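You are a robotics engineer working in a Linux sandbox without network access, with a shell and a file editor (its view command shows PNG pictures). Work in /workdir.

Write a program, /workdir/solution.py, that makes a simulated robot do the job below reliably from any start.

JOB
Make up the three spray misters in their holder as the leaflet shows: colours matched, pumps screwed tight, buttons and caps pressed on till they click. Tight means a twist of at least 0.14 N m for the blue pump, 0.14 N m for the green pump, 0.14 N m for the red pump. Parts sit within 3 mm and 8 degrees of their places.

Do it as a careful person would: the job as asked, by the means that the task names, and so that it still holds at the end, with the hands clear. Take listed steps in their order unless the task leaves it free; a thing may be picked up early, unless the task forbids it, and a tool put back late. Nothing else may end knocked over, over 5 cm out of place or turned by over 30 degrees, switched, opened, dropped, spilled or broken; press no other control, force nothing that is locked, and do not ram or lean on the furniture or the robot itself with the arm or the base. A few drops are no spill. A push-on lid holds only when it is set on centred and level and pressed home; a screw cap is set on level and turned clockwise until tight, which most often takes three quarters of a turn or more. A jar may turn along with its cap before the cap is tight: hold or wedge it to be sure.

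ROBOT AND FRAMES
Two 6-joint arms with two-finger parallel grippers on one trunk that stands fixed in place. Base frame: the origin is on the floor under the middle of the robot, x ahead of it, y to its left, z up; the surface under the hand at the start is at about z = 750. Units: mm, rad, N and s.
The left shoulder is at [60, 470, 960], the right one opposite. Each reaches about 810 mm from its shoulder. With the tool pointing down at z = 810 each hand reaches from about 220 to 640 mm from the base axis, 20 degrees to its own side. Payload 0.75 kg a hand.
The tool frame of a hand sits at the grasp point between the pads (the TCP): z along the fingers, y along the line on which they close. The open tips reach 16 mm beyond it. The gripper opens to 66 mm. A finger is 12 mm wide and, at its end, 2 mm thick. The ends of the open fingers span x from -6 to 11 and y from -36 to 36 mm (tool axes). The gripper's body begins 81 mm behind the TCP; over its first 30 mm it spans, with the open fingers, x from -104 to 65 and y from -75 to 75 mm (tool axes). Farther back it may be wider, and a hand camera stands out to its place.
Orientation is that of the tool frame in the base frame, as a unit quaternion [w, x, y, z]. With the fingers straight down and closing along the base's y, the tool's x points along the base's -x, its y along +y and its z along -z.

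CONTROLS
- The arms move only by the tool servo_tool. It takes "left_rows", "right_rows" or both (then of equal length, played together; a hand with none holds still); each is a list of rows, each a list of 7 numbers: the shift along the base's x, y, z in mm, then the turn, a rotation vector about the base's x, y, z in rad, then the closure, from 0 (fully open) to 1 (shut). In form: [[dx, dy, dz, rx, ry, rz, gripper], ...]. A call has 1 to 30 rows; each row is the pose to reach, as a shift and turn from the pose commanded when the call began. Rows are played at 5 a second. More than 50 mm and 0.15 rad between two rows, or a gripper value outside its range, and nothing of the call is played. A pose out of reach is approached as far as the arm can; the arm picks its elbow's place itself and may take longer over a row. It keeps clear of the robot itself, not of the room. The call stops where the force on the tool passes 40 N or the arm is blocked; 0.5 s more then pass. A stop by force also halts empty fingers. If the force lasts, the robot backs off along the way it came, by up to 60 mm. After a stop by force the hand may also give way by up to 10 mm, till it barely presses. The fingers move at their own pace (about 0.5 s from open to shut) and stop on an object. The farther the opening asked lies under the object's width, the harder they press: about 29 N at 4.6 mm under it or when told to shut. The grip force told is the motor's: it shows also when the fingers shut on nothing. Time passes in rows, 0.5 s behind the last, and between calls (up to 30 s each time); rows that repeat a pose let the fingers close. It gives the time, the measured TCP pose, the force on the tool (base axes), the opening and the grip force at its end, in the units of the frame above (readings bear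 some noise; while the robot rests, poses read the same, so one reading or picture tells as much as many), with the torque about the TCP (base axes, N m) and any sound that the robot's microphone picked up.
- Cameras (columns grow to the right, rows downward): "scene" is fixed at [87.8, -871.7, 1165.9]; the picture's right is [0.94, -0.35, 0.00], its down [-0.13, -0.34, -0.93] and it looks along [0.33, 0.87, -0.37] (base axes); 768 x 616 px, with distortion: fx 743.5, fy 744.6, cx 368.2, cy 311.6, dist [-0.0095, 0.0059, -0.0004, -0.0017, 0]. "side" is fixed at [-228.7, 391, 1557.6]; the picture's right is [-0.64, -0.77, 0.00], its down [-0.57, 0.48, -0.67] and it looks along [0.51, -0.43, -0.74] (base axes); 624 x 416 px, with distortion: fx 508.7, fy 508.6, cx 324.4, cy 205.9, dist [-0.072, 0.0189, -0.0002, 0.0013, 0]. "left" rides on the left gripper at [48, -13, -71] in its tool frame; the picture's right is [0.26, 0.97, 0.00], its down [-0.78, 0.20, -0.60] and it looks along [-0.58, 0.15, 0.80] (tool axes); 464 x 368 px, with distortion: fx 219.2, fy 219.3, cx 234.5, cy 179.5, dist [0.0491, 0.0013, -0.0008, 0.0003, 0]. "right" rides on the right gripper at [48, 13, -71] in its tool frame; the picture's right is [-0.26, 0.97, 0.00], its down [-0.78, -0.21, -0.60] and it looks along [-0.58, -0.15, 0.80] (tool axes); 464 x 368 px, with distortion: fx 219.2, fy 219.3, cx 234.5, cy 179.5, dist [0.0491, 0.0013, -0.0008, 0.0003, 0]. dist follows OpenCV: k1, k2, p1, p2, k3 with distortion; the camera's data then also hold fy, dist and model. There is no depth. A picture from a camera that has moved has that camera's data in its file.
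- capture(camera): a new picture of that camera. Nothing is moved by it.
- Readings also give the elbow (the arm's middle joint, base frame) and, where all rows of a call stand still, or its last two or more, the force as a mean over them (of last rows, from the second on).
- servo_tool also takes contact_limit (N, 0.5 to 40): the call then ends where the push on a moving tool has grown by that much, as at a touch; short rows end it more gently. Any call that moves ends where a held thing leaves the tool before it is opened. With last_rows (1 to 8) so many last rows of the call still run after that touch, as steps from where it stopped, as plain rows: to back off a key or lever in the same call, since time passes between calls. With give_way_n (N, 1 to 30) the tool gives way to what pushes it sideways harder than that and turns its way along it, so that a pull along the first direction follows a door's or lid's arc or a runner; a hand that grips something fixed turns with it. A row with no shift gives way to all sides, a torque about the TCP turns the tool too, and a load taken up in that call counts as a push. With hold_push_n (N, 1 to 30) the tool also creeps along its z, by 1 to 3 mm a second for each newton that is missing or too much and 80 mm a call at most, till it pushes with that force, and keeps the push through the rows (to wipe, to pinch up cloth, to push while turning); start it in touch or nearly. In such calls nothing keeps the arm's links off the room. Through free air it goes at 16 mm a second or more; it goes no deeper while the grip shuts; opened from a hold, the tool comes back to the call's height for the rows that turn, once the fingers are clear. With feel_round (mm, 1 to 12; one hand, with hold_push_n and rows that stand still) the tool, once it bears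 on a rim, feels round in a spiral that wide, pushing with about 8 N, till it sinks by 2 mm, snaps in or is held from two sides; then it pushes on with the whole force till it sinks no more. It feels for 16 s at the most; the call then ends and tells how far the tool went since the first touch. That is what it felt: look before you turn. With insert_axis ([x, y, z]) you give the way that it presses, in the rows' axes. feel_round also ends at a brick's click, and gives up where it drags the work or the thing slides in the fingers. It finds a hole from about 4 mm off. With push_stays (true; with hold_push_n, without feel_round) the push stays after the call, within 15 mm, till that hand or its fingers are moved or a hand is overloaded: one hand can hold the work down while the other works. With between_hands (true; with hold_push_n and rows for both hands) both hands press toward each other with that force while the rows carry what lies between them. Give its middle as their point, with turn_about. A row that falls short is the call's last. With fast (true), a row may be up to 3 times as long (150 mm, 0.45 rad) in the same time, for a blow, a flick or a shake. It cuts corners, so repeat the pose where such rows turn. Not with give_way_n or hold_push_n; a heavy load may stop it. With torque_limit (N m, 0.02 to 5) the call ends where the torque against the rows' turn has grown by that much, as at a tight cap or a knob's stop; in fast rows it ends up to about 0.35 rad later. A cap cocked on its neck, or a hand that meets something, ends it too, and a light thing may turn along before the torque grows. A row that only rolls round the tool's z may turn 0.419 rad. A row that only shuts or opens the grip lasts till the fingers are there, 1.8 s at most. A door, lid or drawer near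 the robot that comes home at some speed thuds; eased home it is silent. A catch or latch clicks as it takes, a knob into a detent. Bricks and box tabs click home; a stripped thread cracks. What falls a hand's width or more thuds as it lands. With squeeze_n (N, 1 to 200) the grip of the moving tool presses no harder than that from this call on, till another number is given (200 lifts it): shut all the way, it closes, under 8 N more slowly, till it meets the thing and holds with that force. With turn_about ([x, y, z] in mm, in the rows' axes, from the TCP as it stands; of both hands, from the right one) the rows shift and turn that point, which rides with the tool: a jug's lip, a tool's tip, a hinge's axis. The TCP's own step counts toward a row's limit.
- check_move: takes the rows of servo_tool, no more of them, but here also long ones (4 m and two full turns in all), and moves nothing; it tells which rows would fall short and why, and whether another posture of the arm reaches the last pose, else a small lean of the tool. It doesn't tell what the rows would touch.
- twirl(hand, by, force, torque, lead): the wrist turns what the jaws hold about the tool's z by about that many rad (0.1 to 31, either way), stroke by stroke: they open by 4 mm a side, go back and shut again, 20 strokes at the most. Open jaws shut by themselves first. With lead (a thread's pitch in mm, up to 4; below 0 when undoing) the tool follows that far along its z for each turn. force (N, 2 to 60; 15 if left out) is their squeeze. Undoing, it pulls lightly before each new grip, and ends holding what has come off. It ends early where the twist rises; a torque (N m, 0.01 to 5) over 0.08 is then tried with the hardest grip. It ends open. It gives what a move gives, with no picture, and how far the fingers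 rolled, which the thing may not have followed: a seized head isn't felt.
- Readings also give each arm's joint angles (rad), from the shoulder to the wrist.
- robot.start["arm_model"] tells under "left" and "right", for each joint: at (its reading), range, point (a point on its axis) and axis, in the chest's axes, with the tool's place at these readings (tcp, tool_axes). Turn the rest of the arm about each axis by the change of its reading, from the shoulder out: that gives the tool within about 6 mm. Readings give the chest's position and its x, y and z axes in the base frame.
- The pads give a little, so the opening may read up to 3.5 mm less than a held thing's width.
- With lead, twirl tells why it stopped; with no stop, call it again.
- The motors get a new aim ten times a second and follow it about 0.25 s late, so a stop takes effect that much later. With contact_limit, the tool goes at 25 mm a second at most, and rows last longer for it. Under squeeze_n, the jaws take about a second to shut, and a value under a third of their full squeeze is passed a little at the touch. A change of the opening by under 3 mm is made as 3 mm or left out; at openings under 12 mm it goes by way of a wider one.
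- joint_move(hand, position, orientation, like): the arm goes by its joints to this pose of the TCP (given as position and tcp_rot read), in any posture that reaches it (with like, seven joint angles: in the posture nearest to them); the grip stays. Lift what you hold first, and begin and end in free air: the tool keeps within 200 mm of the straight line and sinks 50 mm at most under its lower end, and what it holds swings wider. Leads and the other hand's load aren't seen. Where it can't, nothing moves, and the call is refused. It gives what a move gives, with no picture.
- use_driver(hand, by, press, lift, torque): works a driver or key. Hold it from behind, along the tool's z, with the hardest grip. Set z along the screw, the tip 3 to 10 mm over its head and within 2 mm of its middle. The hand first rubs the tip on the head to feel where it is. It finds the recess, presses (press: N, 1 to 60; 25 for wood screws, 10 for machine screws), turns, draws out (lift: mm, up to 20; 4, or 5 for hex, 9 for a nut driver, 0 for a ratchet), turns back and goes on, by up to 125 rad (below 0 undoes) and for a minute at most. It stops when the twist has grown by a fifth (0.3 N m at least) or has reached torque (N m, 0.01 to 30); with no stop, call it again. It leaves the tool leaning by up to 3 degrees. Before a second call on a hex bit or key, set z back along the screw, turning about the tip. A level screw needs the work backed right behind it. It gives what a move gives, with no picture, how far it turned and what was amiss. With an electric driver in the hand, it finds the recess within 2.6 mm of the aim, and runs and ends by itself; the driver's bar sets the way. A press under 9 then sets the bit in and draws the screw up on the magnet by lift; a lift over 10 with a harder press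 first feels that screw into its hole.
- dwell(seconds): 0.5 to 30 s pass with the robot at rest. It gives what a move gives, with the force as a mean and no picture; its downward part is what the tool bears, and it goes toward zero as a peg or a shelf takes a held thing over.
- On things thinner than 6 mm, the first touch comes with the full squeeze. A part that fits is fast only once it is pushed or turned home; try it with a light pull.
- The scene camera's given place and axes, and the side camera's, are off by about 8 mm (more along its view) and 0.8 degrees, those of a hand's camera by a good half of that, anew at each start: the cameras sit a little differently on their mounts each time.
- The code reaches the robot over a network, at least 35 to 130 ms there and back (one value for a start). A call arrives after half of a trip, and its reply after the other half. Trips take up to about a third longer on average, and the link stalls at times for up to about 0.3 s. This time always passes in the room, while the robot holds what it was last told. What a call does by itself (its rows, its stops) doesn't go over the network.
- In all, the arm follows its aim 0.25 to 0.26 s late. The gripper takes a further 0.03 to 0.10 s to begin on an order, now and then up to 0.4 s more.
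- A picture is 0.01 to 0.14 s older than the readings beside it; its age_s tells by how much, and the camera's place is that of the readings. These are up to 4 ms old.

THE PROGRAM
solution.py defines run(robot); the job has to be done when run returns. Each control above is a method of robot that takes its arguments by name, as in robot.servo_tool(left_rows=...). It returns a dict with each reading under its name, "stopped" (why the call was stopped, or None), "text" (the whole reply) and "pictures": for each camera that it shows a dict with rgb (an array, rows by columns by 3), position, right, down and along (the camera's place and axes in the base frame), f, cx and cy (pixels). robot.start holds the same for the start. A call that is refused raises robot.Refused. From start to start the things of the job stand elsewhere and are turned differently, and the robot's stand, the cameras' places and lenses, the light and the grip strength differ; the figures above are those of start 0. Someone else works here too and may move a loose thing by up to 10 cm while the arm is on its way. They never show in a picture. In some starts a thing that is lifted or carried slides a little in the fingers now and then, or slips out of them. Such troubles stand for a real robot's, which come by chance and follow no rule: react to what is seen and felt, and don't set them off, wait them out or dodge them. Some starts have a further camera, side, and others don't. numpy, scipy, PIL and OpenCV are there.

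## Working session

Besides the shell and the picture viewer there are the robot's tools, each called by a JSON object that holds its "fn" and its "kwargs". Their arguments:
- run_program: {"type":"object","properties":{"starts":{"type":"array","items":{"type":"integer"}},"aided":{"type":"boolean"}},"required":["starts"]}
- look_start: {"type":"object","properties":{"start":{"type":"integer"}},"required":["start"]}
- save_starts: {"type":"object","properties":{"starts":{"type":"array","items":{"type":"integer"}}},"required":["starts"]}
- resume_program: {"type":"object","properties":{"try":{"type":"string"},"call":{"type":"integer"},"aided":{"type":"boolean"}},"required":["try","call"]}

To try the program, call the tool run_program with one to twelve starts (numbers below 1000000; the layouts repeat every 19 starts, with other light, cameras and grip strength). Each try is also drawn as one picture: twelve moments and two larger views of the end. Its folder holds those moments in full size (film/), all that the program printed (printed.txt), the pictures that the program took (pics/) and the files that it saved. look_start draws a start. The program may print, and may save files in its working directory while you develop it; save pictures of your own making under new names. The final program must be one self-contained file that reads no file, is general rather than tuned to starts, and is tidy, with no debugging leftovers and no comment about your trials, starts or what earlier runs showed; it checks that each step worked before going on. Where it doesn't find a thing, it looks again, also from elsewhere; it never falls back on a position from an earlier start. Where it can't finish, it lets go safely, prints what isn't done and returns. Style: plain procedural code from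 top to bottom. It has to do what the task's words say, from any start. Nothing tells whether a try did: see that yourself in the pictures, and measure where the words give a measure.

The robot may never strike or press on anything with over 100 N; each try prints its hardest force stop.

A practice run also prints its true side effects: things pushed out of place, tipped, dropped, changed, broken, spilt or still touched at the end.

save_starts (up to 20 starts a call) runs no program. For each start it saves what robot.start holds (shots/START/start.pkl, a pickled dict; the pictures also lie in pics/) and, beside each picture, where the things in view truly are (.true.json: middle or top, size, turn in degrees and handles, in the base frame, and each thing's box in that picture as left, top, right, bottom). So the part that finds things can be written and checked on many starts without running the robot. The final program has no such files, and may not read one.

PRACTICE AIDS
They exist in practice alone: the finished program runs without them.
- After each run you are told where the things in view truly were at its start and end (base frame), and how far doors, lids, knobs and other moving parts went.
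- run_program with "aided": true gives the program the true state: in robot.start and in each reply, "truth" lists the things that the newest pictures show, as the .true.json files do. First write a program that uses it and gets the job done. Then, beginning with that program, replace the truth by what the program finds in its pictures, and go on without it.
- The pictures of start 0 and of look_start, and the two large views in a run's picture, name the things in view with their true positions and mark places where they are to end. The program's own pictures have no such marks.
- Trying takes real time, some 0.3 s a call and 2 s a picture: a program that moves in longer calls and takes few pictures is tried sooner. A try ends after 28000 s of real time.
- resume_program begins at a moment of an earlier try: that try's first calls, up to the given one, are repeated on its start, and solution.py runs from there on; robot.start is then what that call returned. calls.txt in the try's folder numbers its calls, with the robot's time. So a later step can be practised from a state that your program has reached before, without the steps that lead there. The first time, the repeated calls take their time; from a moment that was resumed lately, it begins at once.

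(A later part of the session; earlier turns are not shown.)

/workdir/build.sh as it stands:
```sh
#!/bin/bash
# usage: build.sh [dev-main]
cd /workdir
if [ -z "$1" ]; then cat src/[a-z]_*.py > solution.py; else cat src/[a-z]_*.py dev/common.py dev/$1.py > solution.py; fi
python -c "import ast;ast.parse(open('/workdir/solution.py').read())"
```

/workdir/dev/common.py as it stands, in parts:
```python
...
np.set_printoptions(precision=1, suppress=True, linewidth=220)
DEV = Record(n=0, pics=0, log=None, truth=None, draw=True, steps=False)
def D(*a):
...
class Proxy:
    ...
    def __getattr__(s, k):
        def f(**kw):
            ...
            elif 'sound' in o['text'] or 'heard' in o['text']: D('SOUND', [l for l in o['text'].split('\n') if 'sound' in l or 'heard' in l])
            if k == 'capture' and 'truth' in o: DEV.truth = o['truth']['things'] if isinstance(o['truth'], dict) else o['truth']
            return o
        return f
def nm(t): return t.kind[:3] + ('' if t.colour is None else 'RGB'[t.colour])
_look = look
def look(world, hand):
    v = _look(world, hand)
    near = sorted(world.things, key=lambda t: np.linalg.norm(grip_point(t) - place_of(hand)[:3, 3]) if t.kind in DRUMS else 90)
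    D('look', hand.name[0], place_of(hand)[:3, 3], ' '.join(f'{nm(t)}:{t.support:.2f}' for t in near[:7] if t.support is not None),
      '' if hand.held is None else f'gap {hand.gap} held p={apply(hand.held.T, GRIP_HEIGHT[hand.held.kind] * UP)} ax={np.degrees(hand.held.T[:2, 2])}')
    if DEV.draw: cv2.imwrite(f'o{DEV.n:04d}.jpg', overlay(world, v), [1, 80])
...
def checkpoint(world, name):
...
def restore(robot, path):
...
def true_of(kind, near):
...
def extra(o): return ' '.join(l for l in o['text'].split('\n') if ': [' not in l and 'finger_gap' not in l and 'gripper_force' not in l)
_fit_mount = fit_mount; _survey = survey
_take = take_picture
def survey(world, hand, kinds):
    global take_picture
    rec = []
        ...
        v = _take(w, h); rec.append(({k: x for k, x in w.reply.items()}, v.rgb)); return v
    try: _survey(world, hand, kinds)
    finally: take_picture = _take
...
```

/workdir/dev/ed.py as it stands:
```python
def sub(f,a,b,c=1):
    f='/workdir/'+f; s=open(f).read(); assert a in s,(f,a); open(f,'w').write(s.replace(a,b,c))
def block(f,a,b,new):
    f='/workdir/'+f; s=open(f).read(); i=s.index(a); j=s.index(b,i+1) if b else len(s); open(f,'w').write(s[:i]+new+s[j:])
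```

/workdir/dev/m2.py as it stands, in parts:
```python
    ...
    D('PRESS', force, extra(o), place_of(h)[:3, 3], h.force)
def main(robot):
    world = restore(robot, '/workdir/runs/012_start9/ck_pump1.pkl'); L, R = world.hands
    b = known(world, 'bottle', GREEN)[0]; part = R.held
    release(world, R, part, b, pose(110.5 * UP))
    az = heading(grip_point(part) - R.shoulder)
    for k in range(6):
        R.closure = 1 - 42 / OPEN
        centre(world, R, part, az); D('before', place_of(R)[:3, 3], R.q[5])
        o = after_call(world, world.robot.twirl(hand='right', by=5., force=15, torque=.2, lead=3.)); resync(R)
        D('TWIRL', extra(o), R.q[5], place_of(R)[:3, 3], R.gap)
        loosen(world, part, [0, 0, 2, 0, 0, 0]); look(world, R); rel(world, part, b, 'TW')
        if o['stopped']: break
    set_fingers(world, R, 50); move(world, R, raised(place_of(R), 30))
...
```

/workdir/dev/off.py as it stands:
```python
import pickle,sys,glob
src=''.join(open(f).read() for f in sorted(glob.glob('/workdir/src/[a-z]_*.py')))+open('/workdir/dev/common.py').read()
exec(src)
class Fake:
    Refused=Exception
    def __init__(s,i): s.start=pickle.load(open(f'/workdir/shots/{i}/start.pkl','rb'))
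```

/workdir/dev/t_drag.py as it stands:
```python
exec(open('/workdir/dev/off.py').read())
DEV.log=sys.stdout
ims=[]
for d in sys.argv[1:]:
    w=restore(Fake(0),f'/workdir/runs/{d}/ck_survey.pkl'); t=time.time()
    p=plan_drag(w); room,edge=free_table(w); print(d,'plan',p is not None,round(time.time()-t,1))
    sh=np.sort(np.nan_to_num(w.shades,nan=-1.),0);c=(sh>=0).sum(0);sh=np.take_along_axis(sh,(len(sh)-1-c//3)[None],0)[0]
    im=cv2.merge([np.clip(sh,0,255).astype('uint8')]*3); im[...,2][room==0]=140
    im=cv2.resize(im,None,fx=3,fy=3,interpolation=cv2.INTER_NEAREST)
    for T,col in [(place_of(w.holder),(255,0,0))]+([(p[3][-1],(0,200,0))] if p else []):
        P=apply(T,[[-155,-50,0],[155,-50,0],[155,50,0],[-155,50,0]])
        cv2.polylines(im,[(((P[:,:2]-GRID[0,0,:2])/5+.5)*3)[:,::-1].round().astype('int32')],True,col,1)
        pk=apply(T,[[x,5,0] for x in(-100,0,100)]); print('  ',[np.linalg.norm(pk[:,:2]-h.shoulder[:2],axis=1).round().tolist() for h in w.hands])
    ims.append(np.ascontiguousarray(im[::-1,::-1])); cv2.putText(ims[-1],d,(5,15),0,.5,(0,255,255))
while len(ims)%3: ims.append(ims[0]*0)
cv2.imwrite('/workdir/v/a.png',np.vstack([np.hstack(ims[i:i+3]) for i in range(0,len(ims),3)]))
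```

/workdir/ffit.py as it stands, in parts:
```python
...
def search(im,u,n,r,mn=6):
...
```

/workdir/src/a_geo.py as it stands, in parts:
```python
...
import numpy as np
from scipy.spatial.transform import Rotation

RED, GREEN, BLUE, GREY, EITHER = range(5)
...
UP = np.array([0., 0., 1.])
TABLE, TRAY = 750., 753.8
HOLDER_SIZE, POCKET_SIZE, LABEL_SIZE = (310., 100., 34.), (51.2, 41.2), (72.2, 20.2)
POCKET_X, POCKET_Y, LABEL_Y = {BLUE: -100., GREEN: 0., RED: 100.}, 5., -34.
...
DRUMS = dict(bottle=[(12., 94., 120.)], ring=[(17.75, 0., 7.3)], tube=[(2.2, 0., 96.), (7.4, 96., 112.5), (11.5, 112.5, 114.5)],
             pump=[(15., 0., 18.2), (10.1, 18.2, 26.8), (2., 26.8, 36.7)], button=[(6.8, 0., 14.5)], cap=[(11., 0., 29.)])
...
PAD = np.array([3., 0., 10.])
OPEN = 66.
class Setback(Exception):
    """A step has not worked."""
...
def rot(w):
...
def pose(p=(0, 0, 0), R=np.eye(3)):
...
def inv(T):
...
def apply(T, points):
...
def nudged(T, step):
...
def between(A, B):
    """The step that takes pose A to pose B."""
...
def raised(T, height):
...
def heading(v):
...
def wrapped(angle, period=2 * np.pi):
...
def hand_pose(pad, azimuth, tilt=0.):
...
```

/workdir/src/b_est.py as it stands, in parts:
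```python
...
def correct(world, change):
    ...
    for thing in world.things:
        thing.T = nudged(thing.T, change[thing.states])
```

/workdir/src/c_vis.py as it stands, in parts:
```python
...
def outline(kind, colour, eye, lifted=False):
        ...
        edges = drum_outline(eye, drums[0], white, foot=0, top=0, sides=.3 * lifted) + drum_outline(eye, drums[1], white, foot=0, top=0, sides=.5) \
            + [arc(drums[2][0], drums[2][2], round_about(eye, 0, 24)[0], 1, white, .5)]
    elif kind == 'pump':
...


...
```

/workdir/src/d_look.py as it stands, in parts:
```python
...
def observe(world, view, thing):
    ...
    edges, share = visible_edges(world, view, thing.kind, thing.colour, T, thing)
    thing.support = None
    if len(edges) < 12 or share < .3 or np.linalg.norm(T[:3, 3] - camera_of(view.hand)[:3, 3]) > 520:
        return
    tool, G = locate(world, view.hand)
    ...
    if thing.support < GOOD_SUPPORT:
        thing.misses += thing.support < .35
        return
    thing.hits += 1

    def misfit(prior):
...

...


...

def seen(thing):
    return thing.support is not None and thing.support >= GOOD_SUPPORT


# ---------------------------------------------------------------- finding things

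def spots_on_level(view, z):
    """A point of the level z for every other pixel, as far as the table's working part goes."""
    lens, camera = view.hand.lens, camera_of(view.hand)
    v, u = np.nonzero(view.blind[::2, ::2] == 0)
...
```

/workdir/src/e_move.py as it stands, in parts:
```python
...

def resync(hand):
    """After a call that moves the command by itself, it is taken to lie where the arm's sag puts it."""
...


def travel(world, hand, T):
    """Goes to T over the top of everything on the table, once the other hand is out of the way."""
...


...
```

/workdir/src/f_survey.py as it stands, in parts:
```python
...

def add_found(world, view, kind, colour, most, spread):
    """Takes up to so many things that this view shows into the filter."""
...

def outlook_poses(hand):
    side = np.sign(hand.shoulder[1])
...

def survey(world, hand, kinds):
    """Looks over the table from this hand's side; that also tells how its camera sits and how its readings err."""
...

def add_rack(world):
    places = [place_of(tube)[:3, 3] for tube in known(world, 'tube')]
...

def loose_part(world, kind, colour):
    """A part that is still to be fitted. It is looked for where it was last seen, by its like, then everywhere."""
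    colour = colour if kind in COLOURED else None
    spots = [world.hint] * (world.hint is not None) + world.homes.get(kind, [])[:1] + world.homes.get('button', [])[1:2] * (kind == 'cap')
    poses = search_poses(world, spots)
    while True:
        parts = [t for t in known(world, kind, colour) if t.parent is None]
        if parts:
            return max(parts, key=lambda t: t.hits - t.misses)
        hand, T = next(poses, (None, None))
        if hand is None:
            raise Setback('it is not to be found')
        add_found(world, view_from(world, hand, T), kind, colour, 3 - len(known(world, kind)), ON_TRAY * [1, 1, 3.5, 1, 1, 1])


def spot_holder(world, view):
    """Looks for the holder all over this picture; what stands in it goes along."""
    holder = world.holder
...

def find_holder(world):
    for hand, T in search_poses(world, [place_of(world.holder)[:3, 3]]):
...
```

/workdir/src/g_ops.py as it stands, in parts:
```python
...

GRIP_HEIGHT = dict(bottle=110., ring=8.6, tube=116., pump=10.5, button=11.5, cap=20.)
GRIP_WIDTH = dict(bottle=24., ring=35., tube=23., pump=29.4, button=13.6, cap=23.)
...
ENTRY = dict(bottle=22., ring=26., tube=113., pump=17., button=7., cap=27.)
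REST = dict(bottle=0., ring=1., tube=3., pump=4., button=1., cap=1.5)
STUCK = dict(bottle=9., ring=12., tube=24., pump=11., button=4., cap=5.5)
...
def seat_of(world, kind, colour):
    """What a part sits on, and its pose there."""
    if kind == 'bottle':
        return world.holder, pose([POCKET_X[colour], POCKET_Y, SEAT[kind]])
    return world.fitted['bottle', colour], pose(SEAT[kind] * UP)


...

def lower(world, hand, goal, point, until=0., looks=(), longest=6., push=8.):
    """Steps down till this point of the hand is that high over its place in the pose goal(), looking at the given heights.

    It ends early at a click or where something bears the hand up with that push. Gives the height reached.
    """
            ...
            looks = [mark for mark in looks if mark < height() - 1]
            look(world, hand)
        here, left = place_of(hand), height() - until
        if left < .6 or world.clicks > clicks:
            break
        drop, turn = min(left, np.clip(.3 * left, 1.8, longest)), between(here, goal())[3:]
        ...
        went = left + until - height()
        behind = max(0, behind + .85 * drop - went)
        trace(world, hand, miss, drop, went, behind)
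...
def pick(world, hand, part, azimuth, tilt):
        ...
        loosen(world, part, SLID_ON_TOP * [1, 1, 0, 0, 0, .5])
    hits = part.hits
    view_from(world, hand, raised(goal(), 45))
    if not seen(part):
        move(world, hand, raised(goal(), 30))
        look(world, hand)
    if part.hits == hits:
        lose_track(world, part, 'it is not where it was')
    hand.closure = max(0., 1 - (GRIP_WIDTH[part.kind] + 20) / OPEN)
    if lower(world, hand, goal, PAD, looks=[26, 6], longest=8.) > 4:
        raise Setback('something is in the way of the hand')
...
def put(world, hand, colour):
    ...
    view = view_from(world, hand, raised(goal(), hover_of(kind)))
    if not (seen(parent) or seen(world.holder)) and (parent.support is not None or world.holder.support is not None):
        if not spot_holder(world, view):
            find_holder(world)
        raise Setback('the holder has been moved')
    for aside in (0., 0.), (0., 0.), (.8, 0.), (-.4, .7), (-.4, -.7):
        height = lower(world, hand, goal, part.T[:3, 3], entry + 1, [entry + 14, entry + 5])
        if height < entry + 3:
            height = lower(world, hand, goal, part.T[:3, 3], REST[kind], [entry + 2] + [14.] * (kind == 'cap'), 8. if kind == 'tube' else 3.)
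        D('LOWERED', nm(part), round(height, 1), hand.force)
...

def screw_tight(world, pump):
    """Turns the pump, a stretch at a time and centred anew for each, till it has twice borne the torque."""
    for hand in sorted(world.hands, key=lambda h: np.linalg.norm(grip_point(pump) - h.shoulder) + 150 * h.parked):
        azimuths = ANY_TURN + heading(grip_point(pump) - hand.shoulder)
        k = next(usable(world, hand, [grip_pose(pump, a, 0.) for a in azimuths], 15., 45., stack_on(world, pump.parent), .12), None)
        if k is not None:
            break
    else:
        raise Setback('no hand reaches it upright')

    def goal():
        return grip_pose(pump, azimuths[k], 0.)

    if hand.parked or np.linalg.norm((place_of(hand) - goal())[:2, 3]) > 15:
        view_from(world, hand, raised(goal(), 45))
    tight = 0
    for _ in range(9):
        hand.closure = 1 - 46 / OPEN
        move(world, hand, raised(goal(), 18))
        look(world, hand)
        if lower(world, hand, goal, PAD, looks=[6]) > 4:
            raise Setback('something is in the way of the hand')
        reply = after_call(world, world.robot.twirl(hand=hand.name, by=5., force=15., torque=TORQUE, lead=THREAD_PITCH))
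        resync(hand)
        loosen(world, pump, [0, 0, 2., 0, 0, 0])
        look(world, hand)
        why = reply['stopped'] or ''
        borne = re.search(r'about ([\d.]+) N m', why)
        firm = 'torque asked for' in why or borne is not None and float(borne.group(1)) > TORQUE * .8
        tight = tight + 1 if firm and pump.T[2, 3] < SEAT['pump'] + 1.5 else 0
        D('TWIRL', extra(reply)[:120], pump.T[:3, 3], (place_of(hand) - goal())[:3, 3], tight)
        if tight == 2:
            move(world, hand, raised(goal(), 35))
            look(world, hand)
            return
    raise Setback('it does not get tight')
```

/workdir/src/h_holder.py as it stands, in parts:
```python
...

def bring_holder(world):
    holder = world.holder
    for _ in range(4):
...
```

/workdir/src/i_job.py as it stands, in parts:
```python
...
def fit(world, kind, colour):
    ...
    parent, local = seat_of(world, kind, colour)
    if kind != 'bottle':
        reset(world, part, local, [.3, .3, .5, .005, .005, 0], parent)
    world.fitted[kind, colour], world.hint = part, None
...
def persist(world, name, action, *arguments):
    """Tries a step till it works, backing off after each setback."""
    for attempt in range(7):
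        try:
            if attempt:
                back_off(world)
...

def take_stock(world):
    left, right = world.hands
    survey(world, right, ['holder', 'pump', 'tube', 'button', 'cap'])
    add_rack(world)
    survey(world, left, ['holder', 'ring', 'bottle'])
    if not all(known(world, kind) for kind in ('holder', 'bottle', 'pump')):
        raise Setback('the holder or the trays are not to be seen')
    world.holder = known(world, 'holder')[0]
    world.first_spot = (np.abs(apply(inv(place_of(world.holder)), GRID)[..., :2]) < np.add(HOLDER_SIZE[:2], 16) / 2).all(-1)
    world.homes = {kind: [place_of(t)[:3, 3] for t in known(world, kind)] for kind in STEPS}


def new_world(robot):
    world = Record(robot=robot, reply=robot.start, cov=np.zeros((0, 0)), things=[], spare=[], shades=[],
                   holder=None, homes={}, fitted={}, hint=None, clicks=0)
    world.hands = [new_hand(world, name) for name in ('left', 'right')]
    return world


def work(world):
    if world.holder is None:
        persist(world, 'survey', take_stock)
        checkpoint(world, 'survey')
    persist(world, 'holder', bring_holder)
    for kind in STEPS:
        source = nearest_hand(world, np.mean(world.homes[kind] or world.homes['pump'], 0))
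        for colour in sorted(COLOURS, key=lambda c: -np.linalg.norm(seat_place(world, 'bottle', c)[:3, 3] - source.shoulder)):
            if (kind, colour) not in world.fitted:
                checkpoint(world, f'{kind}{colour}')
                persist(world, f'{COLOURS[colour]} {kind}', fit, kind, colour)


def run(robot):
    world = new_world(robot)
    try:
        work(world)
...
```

View /workdir/v/a.png

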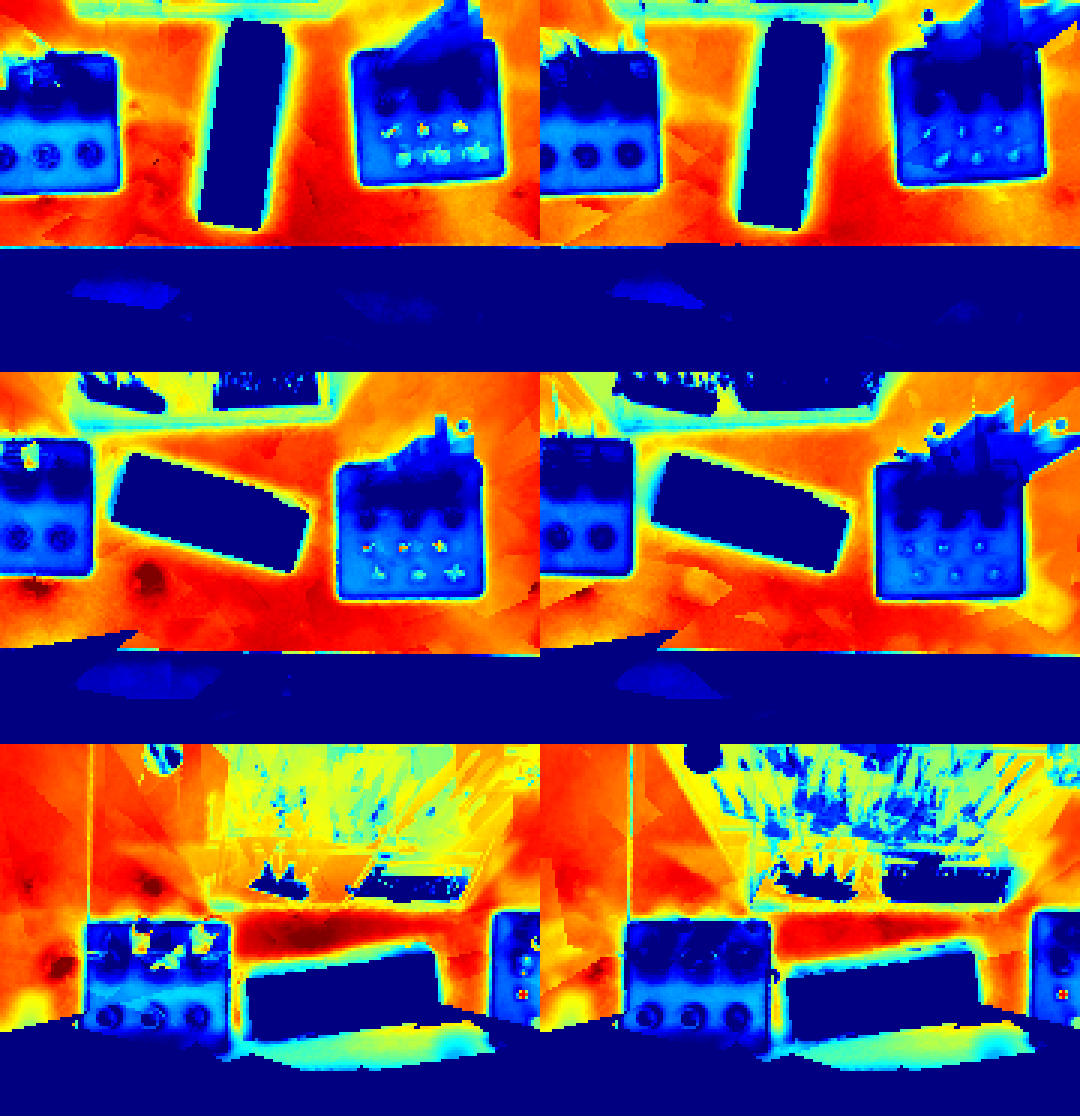

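```bash
cd /workdir; cp -r src src_v1; python - <<'EOF'
exec(open('dev/ed.py').read())
sub('src/a_geo.py',"from scipy.spatial.transform import Rotation","from scipy.sparse import coo_matrix, csgraph\nfrom scipy.spatial.transform import Rotation")

# ---- estimator
f='src/b_est.py'
sub(f,'''        thing.T = nudged(thing.T, change[thing.states])
''','''        thing.T = nudged(thing.T, change[thing.states])


def stand_upright(world, thing, height):
    """Tells the filter that a thing stands upright at this height in its parent."""
    states = np.arange(thing.states.start + 2, thing.states.start + 5)
    gain = world.cov[:, states] @ np.linalg.inv(world.cov[np.ix_(states, states)] + np.diag(np.square([.3, .003, .003])))
    world.cov = world.cov - gain @ world.cov[states]
    correct(world, gain @ [height - thing.T[2, 3], *np.cross(thing.T[:3, 2], UP)[:2]])
''')

# ---- vision
sub('src/c_vis.py',"[arc(drums[2][0], drums[2][2], round_about(eye, 0, 24)[0], 1, white, .5)]","[arc(drums[2][0], drums[2][2], round_about(eye, 0, 24)[0], 1, white if eye[2] > 300 else EITHER, .5)]")
f='src/d_look.py'
sub(f,'''    thing.support = None
    if len(edges) < 12 or share < .3 or np.linalg.norm(T[:3, 3] - camera_of(view.hand)[:3, 3]) > 520:
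''','''    thing.support, distance = None, np.linalg.norm(T[:3, 3] - camera_of(view.hand)[:3, 3])
    if len(edges) < 12 or share < .3 or distance > 520:
''')
sub(f,'''        thing.misses += thing.support < .35
        return
    thing.hits += 1
''','''        thing.misses += thing.support < .35 and distance < 400
        return
    thing.hits, thing.misses = thing.hits + 1, 0
''')
sub(f,'''def seen(thing):
    return thing.support is not None and thing.support >= GOOD_SUPPORT
''','''def seen(thing):
    return thing.support is not None and thing.support >= GOOD_SUPPORT


def gone(thing):
    """The last picture shows a thing's place, and neither it nor anything that it bears or stands in."""
    supports = [t.support for t in thing if t.support is not None]
    return bool(supports) and max(supports) < .3
''')
sub(f,'''def gone(thing):
    """The last picture shows a thing's place, and neither it nor anything that it bears or stands in."""
    supports = [t.support for t in thing if t.support is not None]''','''def gone(things):
    """Whether the last picture shows the place of these things without any of them."""
    supports = [t.support for t in things if t.support is not None]''')

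# ---- moving
f='src/e_move.py'
block(f,'def resync(hand):','def travel','''def resync(world, hand):
    """After a call that moves the command by itself, this gives it a known value again. The hand must be in free air."""
    x, y, z, w = Rotation.from_matrix(hand.sent[:3, :3]).as_quat()
    after_call(world, world.robot.joint_move(hand=hand.name, position=hand.sent[:3, 3].tolist(), orientation=[w, x, y, z]))


''')

# ---- survey
f='src/f_survey.py'
block(f,'def add_found','def outlook_poses','''def near_any(point, spots):
    return any(np.linalg.norm((point - spot)[:2]) < 190 for spot in spots)


def add_found(world, view, kind, colour, spread, spots=None):
    """Takes the new things of a kind that this view shows near these spots into the filter."""
    for support, colour, T in candidates(world, view, kind, colour):
        taken = any(t.kind == kind and (kind == 'holder' or colour is not None and t.colour == colour)
                    or t.kind in DRUMS and np.linalg.norm((place_of(t) - T)[:2, 3]) < 18 for t in world.things)
        if not taken and (spots is None or near_any(T[:3, 3], spots)):
            thing = new_thing(world, kind, colour, T, spread)
            observe(world, view, thing)
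            if not seen(thing):
                forget(world, thing)


def find_missing(world, view, kinds, spots=None):
    for kind in kinds:
        for colour in COLOURS if kind in ('ring', 'pump') else [None]:
            if len(known(world, kind, colour)) < (1 if kind == 'holder' or colour is not None else 3):
                add_found(world, view, kind, colour, ON_TRAY * ([1, 1, 0, 0, 0, 1] if kind == 'holder' else 1), spots)


def forget_ghosts(world, misses):
    for thing in world.things[:]:
        if thing.parent is None and thing is not world.holder and thing.misses >= misses(thing):
            forget(world, thing)


''')
block(f,'def survey(','def add_rack','''def survey(world, hand, marker, kinds):
    """Looks over the table from this hand's side; that also tells how its camera sits and how its readings err.

    The markers, which are easy to see, show where the tray with the other kinds is.
    """
    shots = []
    for T in outlook_poses(hand):
        travel(world, hand, nudged(T, np.r_[world.chance.uniform(-15, 15, 2) * world.attempt, 0, 0, 0, 0]))
        shots.append((world.reply, take_picture(world, hand)))
    fit_mount(hand, [view.rgb for _, view in shots])
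    spots = None
    for wanted in [marker], [marker] + kinds:
        for reply, view in shots:
            take_readings(world, hand, reply)
            view.blind = blind_spots(hand)
            study(world, view)
            find_missing(world, view, ['holder'])
            find_missing(world, view, wanted, spots)
            forget_ghosts(world, lambda thing: max(thing.hits, 1))
            if spots is not None:
                world.shades.append(table_shades(world, view))
        if not known(world, marker):
            raise Setback(f'no {marker} is to be seen')
        spots = [np.median([place_of(t)[:3, 3] for t in known(world, marker)], 0)]
        forget_ghosts(world, lambda thing: 0 if thing.kind == marker and not near_any(thing.T[:3, 3], spots) else 9)
    world.trays.update({kind: spots[0] for kind in wanted})


''')
block(f,'def loose_part','def spot_holder','''def loose_part(world, kind, colour):
    """A part that is still to be fitted, seen from two places. It is looked for where it was last, on its tray, then all over."""
    colour, tray = colour if kind in COLOURED else None, world.trays[kind]
    spots = [world.hint] * (world.hint is not None) + [tray + [dx, 0, 0] for dx in ((60, 0) if kind in ('bottle', 'tube') else (-50, 30))]
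    poses = search_poses(world, spots)
    while True:
        forget_ghosts(world, lambda thing: 1 if thing.kind == kind else 2)
        parts = [t for t in known(world, kind, colour) if t.parent is None and t.hits > 1]
        if parts:
            return max(parts, key=lambda t: t.hits)
        hand, T = next(poses, (None, None))
        if hand is None:
            raise Setback('it is not to be found')
        add_found(world, view_from(world, hand, T), kind, colour, ON_TRAY * [1, 1, 3.5, 1, 1, 1], spots[:-2] + [tray])


''')
block(f,'def find_holder',None,'''def find_holder(world, view):
    """Finds the holder anew where this view does not show it as expected."""
    poses = search_poses(world, [place_of(world.holder)[:3, 3]])
    while not (seen(world.holder) or spot_holder(world, view)):
        hand, T = next(poses, (None, None))
        if hand is None:
            raise Setback('the holder is not to be found')
        view = view_from(world, hand, T)


''')

# ---- ops
f='src/g_ops.py'
sub(f,"tube=116., pump","tube=112., pump")
sub(f,"REST = dict(bottle=0., ring=1., tube=3.,","REST = dict(bottle=0., ring=1., tube=7.5,")
sub(f,"def lower(world, hand, goal, point, until=0., looks=(), longest=6., push=8.):","def lower(world, hand, goal, point, until=0., looks=(), watch=(), longest=6., push=8.):")
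sub(f,"""    It ends early at a click or where something bears the hand up with that push. Gives the height reached.""",
"""    It ends early at a click or where something bears the hand up with that push, and gives the height reached.
    The watched things have to stay in their places.""")
sub(f,"""            look(world, hand)
        here, left""","""            look(world, hand)
            if gone(watch):
                raise Setback('it has been moved')
        here, left""")
sub(f,"behind = max(0, behind + .85 * drop - went)","behind = max(0, behind + .85 * drop - max(went, 0))")
sub(f,"""    hits = part.hits
    view_from(world, hand, raised(goal(), 45))
    if not seen(part):
        move(world, hand, raised(goal(), 30))
        look(world, hand)
    if part.hits == hits:
        lose_track(world, part, 'it is not where it was')
    hand.closure = max(0., 1 - (GRIP_WIDTH[part.kind] + 20) / OPEN)
    if lower(world, hand, goal, PAD, looks=[26, 6], longest=8.) > 4:""","""    part.hits, world.hint = 0, place_of(part)[:3, 3]
    view_from(world, hand, raised(goal(), 45))
    if not seen(part):
        move(world, hand, raised(goal(), 30))
        look(world, hand)
    if not part.hits:
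        lose_track(world, part, 'it is not where it was')
    hand.closure = max(0., 1 - (GRIP_WIDTH[part.kind] + 20) / OPEN)
    if lower(world, hand, goal, PAD, looks=[26, 6], watch=[part], longest=8.) > 4:""")
sub(f,"""    if not (seen(parent) or seen(world.holder)) and (parent.support is not None or world.holder.support is not None):
        if not spot_holder(world, view):
            find_holder(world)
        raise Setback('the holder has been moved')
""","""    stand = [world.holder] + stack_on(world, parent)
    if not any(map(seen, stand)) and any(thing.support is not None for thing in stand):
        find_holder(world, view)
        raise Setback('the holder has been moved')
""")
sub(f,"entry + 1, [entry + 14, entry + 5])","entry + 1, [entry + 14, entry + 5], stand)")
sub(f,"[entry + 2] + [14.] * (kind == 'cap'), 8. if kind == 'tube' else 3.)","[entry + 2] + [14.] * (kind == 'cap'), longest=8. if kind == 'tube' else 3.)")
block(f,'def screw_tight',None,'''def screw_tight(world, pump):
    """Turns the pump, a stretch at a time and centred anew for each, till it has twice borne the torque."""
    def effort(hand):
        return max(np.linalg.norm((grip_point(pump) - hand.shoulder)[:2]), 520 + 10 * hand.parked)

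    for hand in sorted(world.hands, key=effort):
        azimuths = ANY_TURN + heading(grip_point(pump) - hand.shoulder)
        k = next(usable(world, hand, [grip_pose(pump, a, 0.) for a in azimuths], 15., 45., stack_on(world, pump.parent), .1), None)
        if k is not None:
            break
    else:
        raise Setback('no hand reaches it upright')

    def goal():
        return grip_pose(pump, azimuths[k], 0.)

    stand, tight = [world.holder] + stack_on(world, pump.parent), 0
    view = view_from(world, hand, raised(goal(), 35))
    if gone(stand):
        find_holder(world, view)
        raise Setback('the holder has been moved')
    for _ in range(9):
        hand.closure = 1 - 46 / OPEN
        if lower(world, hand, goal, PAD, looks=[14, 6], watch=stand) > 4:
            raise Setback('something is in the way of the hand')
        sag, before = hand.sag.copy(), between(chain(hand, hand.q)[0], hand.sent)
        reply = after_call(world, world.robot.twirl(hand=hand.name, by=5., force=15., torque=TORQUE, lead=THREAD_PITCH))
        hand.sent, hand.closure, off = nudged(chain(hand, hand.q)[0], before), 1 - 46 / OPEN, (place_of(hand) - goal())[:3, 3]
        move(world, hand, raised(goal(), 24))
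        hand.sag, was = sag, place_of(hand)
        resync(world, hand)
        loosen(world, pump, [0, 0, 2., 0, 0, 0])
        look(world, hand)
        why = reply['stopped'] or ''
        borne = re.search(r'about ([\\d.]+) N m', why)
        firm = 'torque asked for' in why or borne is not None and float(borne.group(1)) > TORQUE * .8
        tight = tight + 1 if firm and pump.T[2, 3] < SEAT['pump'] + 1.5 else 0
        D('TWIRL', hand.name, extra(reply)[:120], pump.T[:3, 3], off, 'resync', between(was, place_of(hand)) * [1, 1, 1, 57, 57, 57], 'miss', between(raised(goal(), 24), place_of(hand)) * [1, 1, 1, 57, 57, 57], tight)
        if tight == 2:
            return
    raise Setback('it does not get tight')


''')

# ---- holder
open('src/h_holder.py','w').write('''# ---------------------------------------------------------------- dragging the holder

# A place of the holder is its x, y and turn. These are the changes of place among which a way is sought.
DRAGS = np.stack(np.meshgrid(np.arange(-240, 241, 10.), np.arange(-180, 181, 10.), np.arange(-16, 17) / 10, indexing='ij'), -1)
DRAG_SCALE = np.array([1., 1., 160.])


def holder_place(world):
    T = place_of(world.holder)
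    return np.array([*T[:2, 3], heading(T[:3, 0])])


def holder_pose(place):
    return pose([*place[:2], TABLE], rot(place[2] * UP))


def free_table(world):
    """How far each point of the grid is from anything that lies on the table, and where the table's front edge is."""
    shades = np.sort(np.nan_to_num(world.shades, nan=-1.), 0)
    count = (shades >= 0).sum(0)
    shade = np.take_along_axis(shades, (len(shades) - 1 - count // 3)[None], 0)[0]
    free = cv2.morphologyEx((shade > 128).astype(np.uint8), cv2.MORPH_CLOSE, np.ones((2, 2), np.uint8)) > 0
    edge = np.percentile(GRID[free[:, 40:-40].argmax(0), 0, 0], 30)
    beside = (np.abs(apply(inv(holder_pose(world.first_place)), GRID)[..., :2]) - np.divide(HOLDER_SIZE[:2], 2)).max(-1)
    free |= (beside < 10) | (beside < 18) & (count < 3) | (GRID[..., 0] < edge + 10)
    free &= (GRID[..., 0] < GRID[beside < 12, 0].max()) & (GRID[..., 0] > 150)
    outside, inside = (5 * cv2.distanceTransform(cells.astype(np.uint8), cv2.DIST_L2, 5) for cells in (free, ~free))
    return outside - inside, edge


def spread_out(places, points):
    """Points of the holder's frame on the table, for each of many places."""
    c, s = np.cos(places[:, 2:]), np.sin(places[:, 2:])
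    return np.stack([places[:, :1] + c * points[:, 0] - s * points[:, 1], places[:, 1:2] + s * points[:, 0] + c * points[:, 1]], -1)


def pockets_at(places):
    return spread_out(places, np.array([(x, POCKET_Y) for x in POCKET_X.values()]))


def strays(world, places):
    """How far each place is from where the holder stood at first, as a share of what is allowed."""
    change = places - world.first_place
    return np.maximum(np.hypot(*change.T[:2]) / 50, np.abs(wrapped(change[:, 2])) / np.radians(30))


def cost_for_work(world, places):
    """How awkward the work is with the holder at each place; under 100 it is easy enough."""
    spans = {hand.name: np.linalg.norm(pockets_at(places) - hand.shoulder[:2], axis=-1) for hand in world.hands}
    bottler, topper = (spans[nearest_hand(world, world.trays[kind]).name] for kind in ('bottle', 'pump'))
    limits = [(np.minimum(*spans.values()).max(1), 540, 566, 2.5), (topper.max(1), 590, 675, .6), (bottler.min(1), 600, 640, 2.)]
    return sum(weight * np.maximum(span - easy, 0) + 100 * (span > most) for span, easy, most, weight in limits)


def cost_for_leaving(world, places):
    return 150 * np.maximum(strays(world, places) - .45, 0) + 100 * (strays(world, places) > .85)


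def plan_way(world, cost):
    """The places by which the holder best goes to one of lower cost, keeping clear of what lies on the table."""
    places = DRAGS.reshape(-1, 3) + holder_place(world)
    room, edge = free_table(world)
    rim = np.vstack(rectangle(np.zeros(3), HOLDER_SIZE[:2], 1, GREY, 12.))[:, :2]
    gaps = np.vstack([sample(room, (spread_out(some, rim) - GRID[0, 0, :2])[..., ::-1] / 5) for some in np.array_split(places, 8)])
    risk = (np.maximum(15 - gaps, 0) ** 2).sum(1) / 100 + np.maximum(edge + 40 - places[:, 0], 0) / 3
    index, start = np.arange(len(places)).reshape(DRAGS.shape[:3]), len(places) // 2
    inner, links = index[1:-1, 1:-1, 1:-1].ravel(), []
    for other in index[:3, :3, :3].ravel() - index[1, 1, 1]:
        a = inner[risk[inner + other] < risk[start] + 4]
        length = np.linalg.norm((places[start + other] - places[start]) * DRAG_SCALE)
        links.append([length * (1 + 2 * risk[a + other]), a, a + other])
    weight, a, b = np.hstack(links)
    spent, before = csgraph.dijkstra(coo_matrix((weight, (a.astype(int), b.astype(int))), (len(places),) * 2), indices=start, return_predecessors=True)
    overhang = np.maximum(edge + 45 - pockets_at(places)[..., 0].min(1), 0)
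    total = cost(world, places) + .05 * spent + 3 * np.minimum(risk, 30) + 3 * overhang + 40 * (strays(world, places) > .75)
    way = [total.argmin()]
    while way[-1] != start:
        way.append(before[way[-1]])
    return places[way[::-1]] if total[way[0]] < total[start] - 30 else places[:0]


def holder_grips(world):
    """The tool's poses in the holder's frame and their widths: on a bottle, or on the wall behind an empty pocket."""
    for colour in GREEN, BLUE, RED:
        filled = any(abs(t.T[0, 3] - POCKET_X[colour]) < 30 for t in known(world, 'bottle') if t.parent is world.holder)
        y, z, width = (POCKET_Y, 88., 38.) if filled else (37.8, 26., 24.4)
        for azimuth in HALF_TURNS:
            yield hand_pose([POCKET_X[colour], y, z], azimuth), width


def plan_hold(world, way):
    """The hand and grip that take the holder farthest along this way, and how many of its places that is."""
    but, best = [t for t in world.things if root_of(t) is world.holder], (1.5, None)
    for grip, width in holder_grips(world):
        for hand in world.hands:
            count = 0
            for place in way:
                T = holder_pose(place) @ grip
                if abs(swivel_of(hand, T)) > 2.3 or not list(usable(world, hand, [T], 40., width + 24, but)):
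                    break
                count += 1
            score = count - abs(swivel_of(hand, holder_pose(way[0]) @ grip)) / 9 - abs(grip[0, 3]) / 300
            best = max(best, (score, (hand, grip, width, count)), key=lambda option: option[0])
    return best[1]


def drag(world, hand, grip, width, way):
    """Drags the holder a short stretch at a time, and lets go where it does not follow."""
    holder = world.holder
    load = [t for t in world.things if root_of(t) is holder]

    def goal():
        return place_of(holder) @ grip

    view = view_from(world, hand, raised(goal(), 60 if width < 30 else 105))
    if not any(map(seen, load)):
        return find_holder(world, view)
    hand.closure = 1 - (width + 24) / OPEN
    if lower(world, hand, goal, PAD, looks=[90, 60, 35, 18], watch=load, longest=8.) > 5:
        raise Setback('something is in the way of the hand')
    set_fingers(world, hand, 0)
    for place in way[:0:-4][::-1]:
        D('DRAGGING', hand.gap, holder_place(world) * [1, 1, 57.3], 'to', place * [1, 1, 57.3], hand.force, true_of('holder', np.zeros(3)))
        if abs(hand.gap - width) > 6 or np.linalg.norm((holder_place(world) - place) * [1, 1, 0]) > 75:
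            break
        held = inv(place_of(holder)) @ place_of(hand)
        level = pose([*held[:2, 3], grip[2, 3] + 1], rot(wrapped(heading(held[:3, 1]) - heading(grip[:3, 1])) * UP) @ grip[:3, :3])
        move(world, hand, holder_pose(place) @ level, 8.)
        now = place_of(hand) @ inv(held)
        reset(world, holder, holder_pose([*now[:2, 3], heading(now[:3, 0])]), [6., 6., 0, 0, 0, .07], None)
        view = look(world, hand)
        if not (seen(holder) or spot_holder(world, view)):
            break
    set_fingers(world, hand, min(OPEN, hand.gap + 20))
    move(world, hand, raised(place_of(hand), 60 if width < 30 else 100), 12.)
    loosen(world, holder, SLID_ON_TOP)
    find_holder(world, look(world, hand))
    D('HOLDER', holder_place(world) * [1, 1, 57.3], true_of('holder', np.zeros(3)))


def shift_holder(world, cost):
    """Drags the holder, where need be, till its place costs little."""
    for _ in range(6):
        way = plan_way(world, cost) if cost(world, holder_place(world)[None])[0] >= 100 else []
        hold = plan_hold(world, way) if len(way) else None
        if hold is None:
            return
        hand, grip, width, count = hold
        D('DRAG', hand.name, way[0] * [1, 1, 57.3], way[-1] * [1, 1, 57.3], count, len(way), cost(world, way[[0, -1]]), grip[:3, 3])
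        world.dragged = True
        drag(world, hand, grip, width, way[:count])


''')

# ---- job
f='src/i_job.py'
sub(f,"        bring_holder(world)\n","        shift_holder(world, cost_for_work)\n")
sub(f,"""    if kind != 'bottle':
        reset(world, part, local""","""    if kind == 'bottle':
        stand_upright(world, part, SEAT[kind])
    else:
        reset(world, part, local""")
sub(f,"""    for attempt in range(7):
        try:
            if attempt:""","""    for world.attempt in range(7):
        try:
            if world.attempt:""")
block(f,'def take_stock','def run(','''def take_stock(world):
    left, right = world.hands
    survey(world, right, 'pump', ['tube', 'button', 'cap'])
    survey(world, left, 'ring', ['bottle'])
    if not known(world, 'holder'):
        raise Setback('the holder is not to be seen')
    add_rack(world)
    world.holder = known(world, 'holder')[0]
    world.first_place = holder_place(world)


def new_world(robot):
    world = Record(robot=robot, reply=robot.start, cov=np.zeros((0, 0)), things=[], spare=[], shades=[], trays={}, fitted={},
                   holder=None, hint=None, dragged=False, clicks=0, attempt=0, chance=np.random.default_rng(0))
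    world.hands = [new_hand(world, name) for name in ('left', 'right')]
    return world


def work(world):
    if world.holder is None:
        persist(world, 'survey', take_stock)
        checkpoint(world, 'survey')
    persist(world, 'holder', shift_holder, cost_for_work)
    for kind in STEPS:
        source = nearest_hand(world, world.trays[kind])
        for colour in sorted(COLOURS, key=lambda c: -np.linalg.norm(seat_place(world, 'bottle', c)[:3, 3] - source.shoulder)):
            if (kind, colour) not in world.fitted:
                checkpoint(world, f'{kind}{colour}')
                persist(world, f'{COLOURS[colour]} {kind}', fit, kind, colour)
    if world.dragged:
        checkpoint(world, 'return')
        persist(world, 'holder', shift_holder, cost_for_leaving)


''')

# ---- dev
f='dev/common.py'
sub(f,"def survey(world, hand, kinds):","def survey(world, hand, *kinds):")
sub(f,"_survey(world, hand, kinds)","_survey(world, hand, *kinds)")
sub(f,"""            if k == 'capture' and 'truth' in o: DEV.truth = o['truth']['things'] if isinstance(o['truth'], dict) else o['truth']
""","""            if k == 'capture' and 'truth' in o:
                new = o['truth']['things'] if isinstance(o['truth'], dict) else o['truth']
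                tcp = [np.array(o[h + '_position']) for h in ('left', 'right') if h + '_position' in o] or DEV.tcp
                for a, b in zip(DEV.truth or [], new):
                    A, B = np.array(a['centre']), np.array(b['centre'])
                    free = min(np.linalg.norm(B - p) for p in tcp) > 75 or min(np.linalg.norm(A - p) for p in DEV.tcp0) > 75
                    if a['name'] == b['name'] and (np.linalg.norm(A - B) > 12 and free and not DEV.drag or abs(a['tilt'] - b['tilt']) > 12): D('TRUTH', a['name'], A, a['tilt'], '->', B, b['tilt'])
                DEV.truth, DEV.tcp0 = new, tcp
            if 'left_position' in o: DEV.tcp = [np.array(o[h + '_position']) for h in ('left', 'right')]
""")
sub(f,"draw=True, steps=False)","draw=True, steps=False, drag=False, tcp=None, tcp0=None)")
open(f,'a').write('''
_drag = drag
def drag(*a):
    DEV.drag = True
    try: return _drag(*a)
    finally: DEV.drag = False
''')
open('dev/t_drag.py','w').write('''exec(open('/workdir/dev/off.py').read())
DEV.log=sys.stdout
ims=[]
for d in sys.argv[1:]:
    w=restore(Fake(0),f'/workdir/runs/{d}/ck_survey.pkl'); t=time.time()
    if not hasattr(w,'trays'): w.trays={k:np.mean(v,0) for k,v in w.homes.items() if v}; w.first_place=holder_place(w)
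    room,edge=free_table(w)
    im=cv2.merge([np.clip(128+room*4,0,255).astype('uint8')]*3); im[...,2][room<0]=160
    im=cv2.resize(im,None,fx=3,fy=3,interpolation=cv2.INTER_NEAREST)
    for cost,col in (cost_for_work,(0,160,0)),(cost_for_leaving,(255,0,0)):
      for it in range(5):
        c=cost(w,holder_place(w)[None])[0]
        way=plan_way(w,cost) if c>=100 else []
        hold=plan_hold(w,way) if len(way) else None
        print(d,cost.__name__,holder_place(w)*[1,1,57.3],round(c),len(way),hold and (hold[0].name,hold[1][:3,3],hold[3]),'edge',edge,round(time.time()-t,1),[np.linalg.norm(pockets_at(holder_place(w)[None])[0]-h.shoulder[:2],axis=1).round().tolist() for h in w.hands])
        if not hold: break
        for p in [way[0],*way[:hold[3]][:0:-4]]:
            P=apply(holder_pose(p),[[-155,-50,0],[155,-50,0],[155,50,0],[-155,50,0]])
            if cost is cost_for_work or (p==way[hold[3]-1]).all(): cv2.polylines(im,[(((P[:,:2]-GRID[0,0,:2])/5+.5)*3)[:,::-1].round().astype('int32')],True,col,1)
        w.holder.T=holder_pose(way[hold[3]-1])
    ims.append(np.ascontiguousarray(im[::-1,::-1])); cv2.putText(ims[-1],d,(5,15),0,.5,(0,255,255))
while len(ims)%3: ims.append(ims[0]*0)
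cv2.imwrite('/workdir/v/a.png',np.vstack([np.hstack(ims[i:i+3]) for i in range(0,len(ims),3)]))
''')
EOF
OMP_NUM_THREADS=1 /usr/bin/time -v python dev/t_drag.py 015_start8 015_start13 015_start10 2>&1 | grep -v "^\s*[A-LN-Z]" | head -40
```

```text
bash: line 589: /usr/bin/time: No such file or directory
```

```bash
cd /workdir; OMP_NUM_THREADS=1 python dev/t_drag.py 015_start8 015_start13 015_start10 2>&1 | head -40
```

```text
015_start8 cost_for_work [497.1  42.4  -8.3] 668 25 ('left', array([-97. ,  37.8,  36. ]), 25) edge 315.0 0.3 [[530.0, 608.0, 692.0], [631.0, 678.0, 735.0]]
015_start8 cost_for_work [357.1 -67.6 -94.3] 0 0 None edge 315.0 0.3 [[537.0, 617.0, 702.0], [589.0, 503.0, 422.0]]
015_start8 cost_for_leaving [357.1 -67.6 -94.3] 567 23 ('left', array([-97. ,  37.8,  36. ]), 23) edge 315.0 0.6 [[537.0, 617.0, 702.0], [589.0, 503.0, 422.0]]
015_start8 cost_for_leaving [477.1  32.4 -14.1] 0 0 None edge 315.0 0.6 [[520.0, 602.0, 689.0], [621.0, 657.0, 706.0]]
015_start13 cost_for_work [ 475.7   96.5 -106.1] 504 26 ('left', array([-97. ,  37.8,  36. ]), 26) edge 255.0 0.3 [[528.0, 563.0, 613.0], [799.0, 704.0, 612.0]]
015_start13 cost_for_work [295.7 -33.5 -94.7] 0 0 None edge 255.0 0.3 [[475.0, 559.0, 647.0], [591.0, 498.0, 409.0]]
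015_start13 cost_for_leaving [295.7 -33.5 -94.7] 699 21 ('left', array([ 3. , 37.8, 36. ]), 21) edge 255.0 0.7 [[475.0, 559.0, 647.0], [591.0, 498.0, 409.0]]
015_start13 cost_for_leaving [ 455.7   86.5 -111.8] 0 0 None edge 255.0 0.7 [[526.0, 556.0, 601.0], [781.0, 684.0, 587.0]]
015_start10 cost_for_work [ 295.1 -124.7  -81.9] 0 0 None edge 195.0 0.0 [[544.0, 641.0, 738.0], [499.0, 421.0, 354.0]]
015_start10 cost_for_leaving [ 295.1 -124.7  -81.9] 0 0 None edge 195.0 0.0 [[544.0, 641.0, 738.0], [499.0, 421.0, 354.0]]
```

View /workdir/v/a.png

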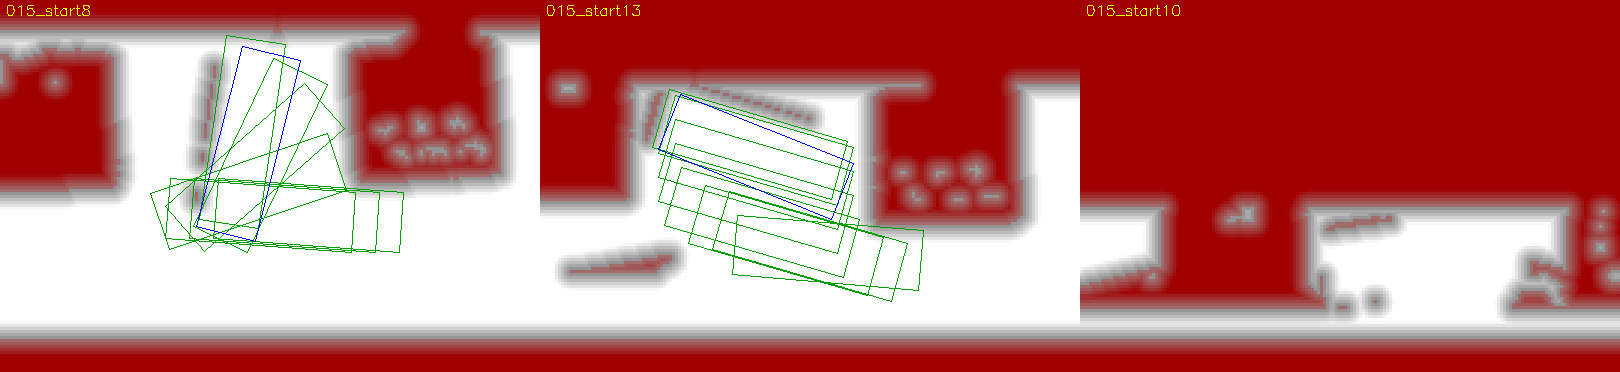

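```bash
cd /workdir; python - <<'EOF'
exec(open('dev/ed.py').read())
f='src/h_holder.py'
sub(f,"""    free = cv2.morphologyEx((shade > 128).astype(np.uint8), cv2.MORPH_CLOSE, np.ones((2, 2), np.uint8)) > 0
    edge = np.percentile(GRID[free[:, 40:-40].argmax(0), 0, 0], 30)
""","""    edge = np.percentile(GRID[(shade[:, 40:-40] > 128).argmax(0), 0, 0], 30)
""")
sub(f,"""    free |= (beside < 10) | (beside < 18) & (count < 3) | (GRID[..., 0] < edge + 10)
""","""    free = (shade > 128) | (beside < 10) | (beside < 18) & (count < 3) | (GRID[..., 0] < edge + 10)
    free = cv2.morphologyEx(free.astype(np.uint8), cv2.MORPH_CLOSE, np.ones((5, 5), np.uint8)) > 0
""")
sub(f,"way[:0:-4][::-1]","way[:0:-3][::-1]")
sub(f,"""(shade[:, 40:-40] > 128).argmax(0)""","""(cv2.blur(shade, (3, 1))[:, 40:-40] > 128).argmax(0)""")
open('dev/m3.py','w').write('''
def main(robot):
    world = new_world(robot); h = world.hands[1]
    S = [1, 1, 1, 57, 57, 57]
    for p, az, tilt in ([350, -200, 950], .5, 0), ([450, -100, 930], .8, 0), ([300, -420, 900], 0, .2):
        travel(world, h, hand_pose(p, az, tilt))
        for off in 0, 8, -8:
            a = chain(h, h.q)[0]; h.sent = raised(h.sent, off); lag = between(a, h.sent) * S
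            resync(world, h)
            print(off, 'lag', lag, 'moved', between(a, chain(h, h.q)[0]) * S, extra(world.reply)[:80])
        a = chain(h, h.q)[0]; send(world, h, [h.sent] * 2); print('still', between(a, chain(h, h.q)[0]) * S)
''')
EOF
OMP_NUM_THREADS=1 python dev/t_drag.py 015_start8 015_start13 015_start10 2>&1 | cut -c1-120; ./build.sh m3
```

```text
015_start8 cost_for_work [497.1  42.4  -8.3] 668 23 ('left', array([-97. ,  37.8,  36. ]), 23) edge 310.0 0.3 [[530.0, 6
015_start8 cost_for_work [357.1 -67.6 -94.3] 0 0 None edge 310.0 0.3 [[537.0, 617.0, 702.0], [589.0, 503.0, 422.0]]
015_start8 cost_for_leaving [357.1 -67.6 -94.3] 567 21 ('left', array([-97. ,  37.8,  36. ]), 21) edge 310.0 0.6 [[537.0
015_start8 cost_for_leaving [477.1  32.4 -19.8] 0 0 None edge 310.0 0.6 [[514.0, 602.0, 693.0], [631.0, 658.0, 698.0]]
015_start13 cost_for_work [ 475.7   96.5 -106.1] 504 17 ('left', array([-97. ,  37.8,  36. ]), 17) edge 250.0 0.3 [[528.
015_start13 cost_for_work [ 345.7  -13.5 -123.3] 29 0 None edge 250.0 0.3 [[530.0, 566.0, 616.0], [638.0, 538.0, 438.0]]
015_start13 cost_for_leaving [ 345.7  -13.5 -123.3] 543 13 ('left', array([-97. ,  37.8,  36. ]), 13) edge 250.0 0.6 [[5
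015_start13 cost_for_leaving [ 455.7   86.5 -111.8] 0 0 None edge 250.0 0.6 [[526.0, 556.0, 601.0], [781.0, 684.0, 587.0
015_start10 cost_for_work [ 295.1 -124.7  -81.9] 0 0 None edge 190.0 0.0 [[544.0, 641.0, 738.0], [499.0, 421.0, 354.0]]
015_start10 cost_for_leaving [ 295.1 -124.7  -81.9] 0 0 None edge 190.0 0.0 [[544.0, 641.0, 738.0], [499.0, 421.0, 354.0
```

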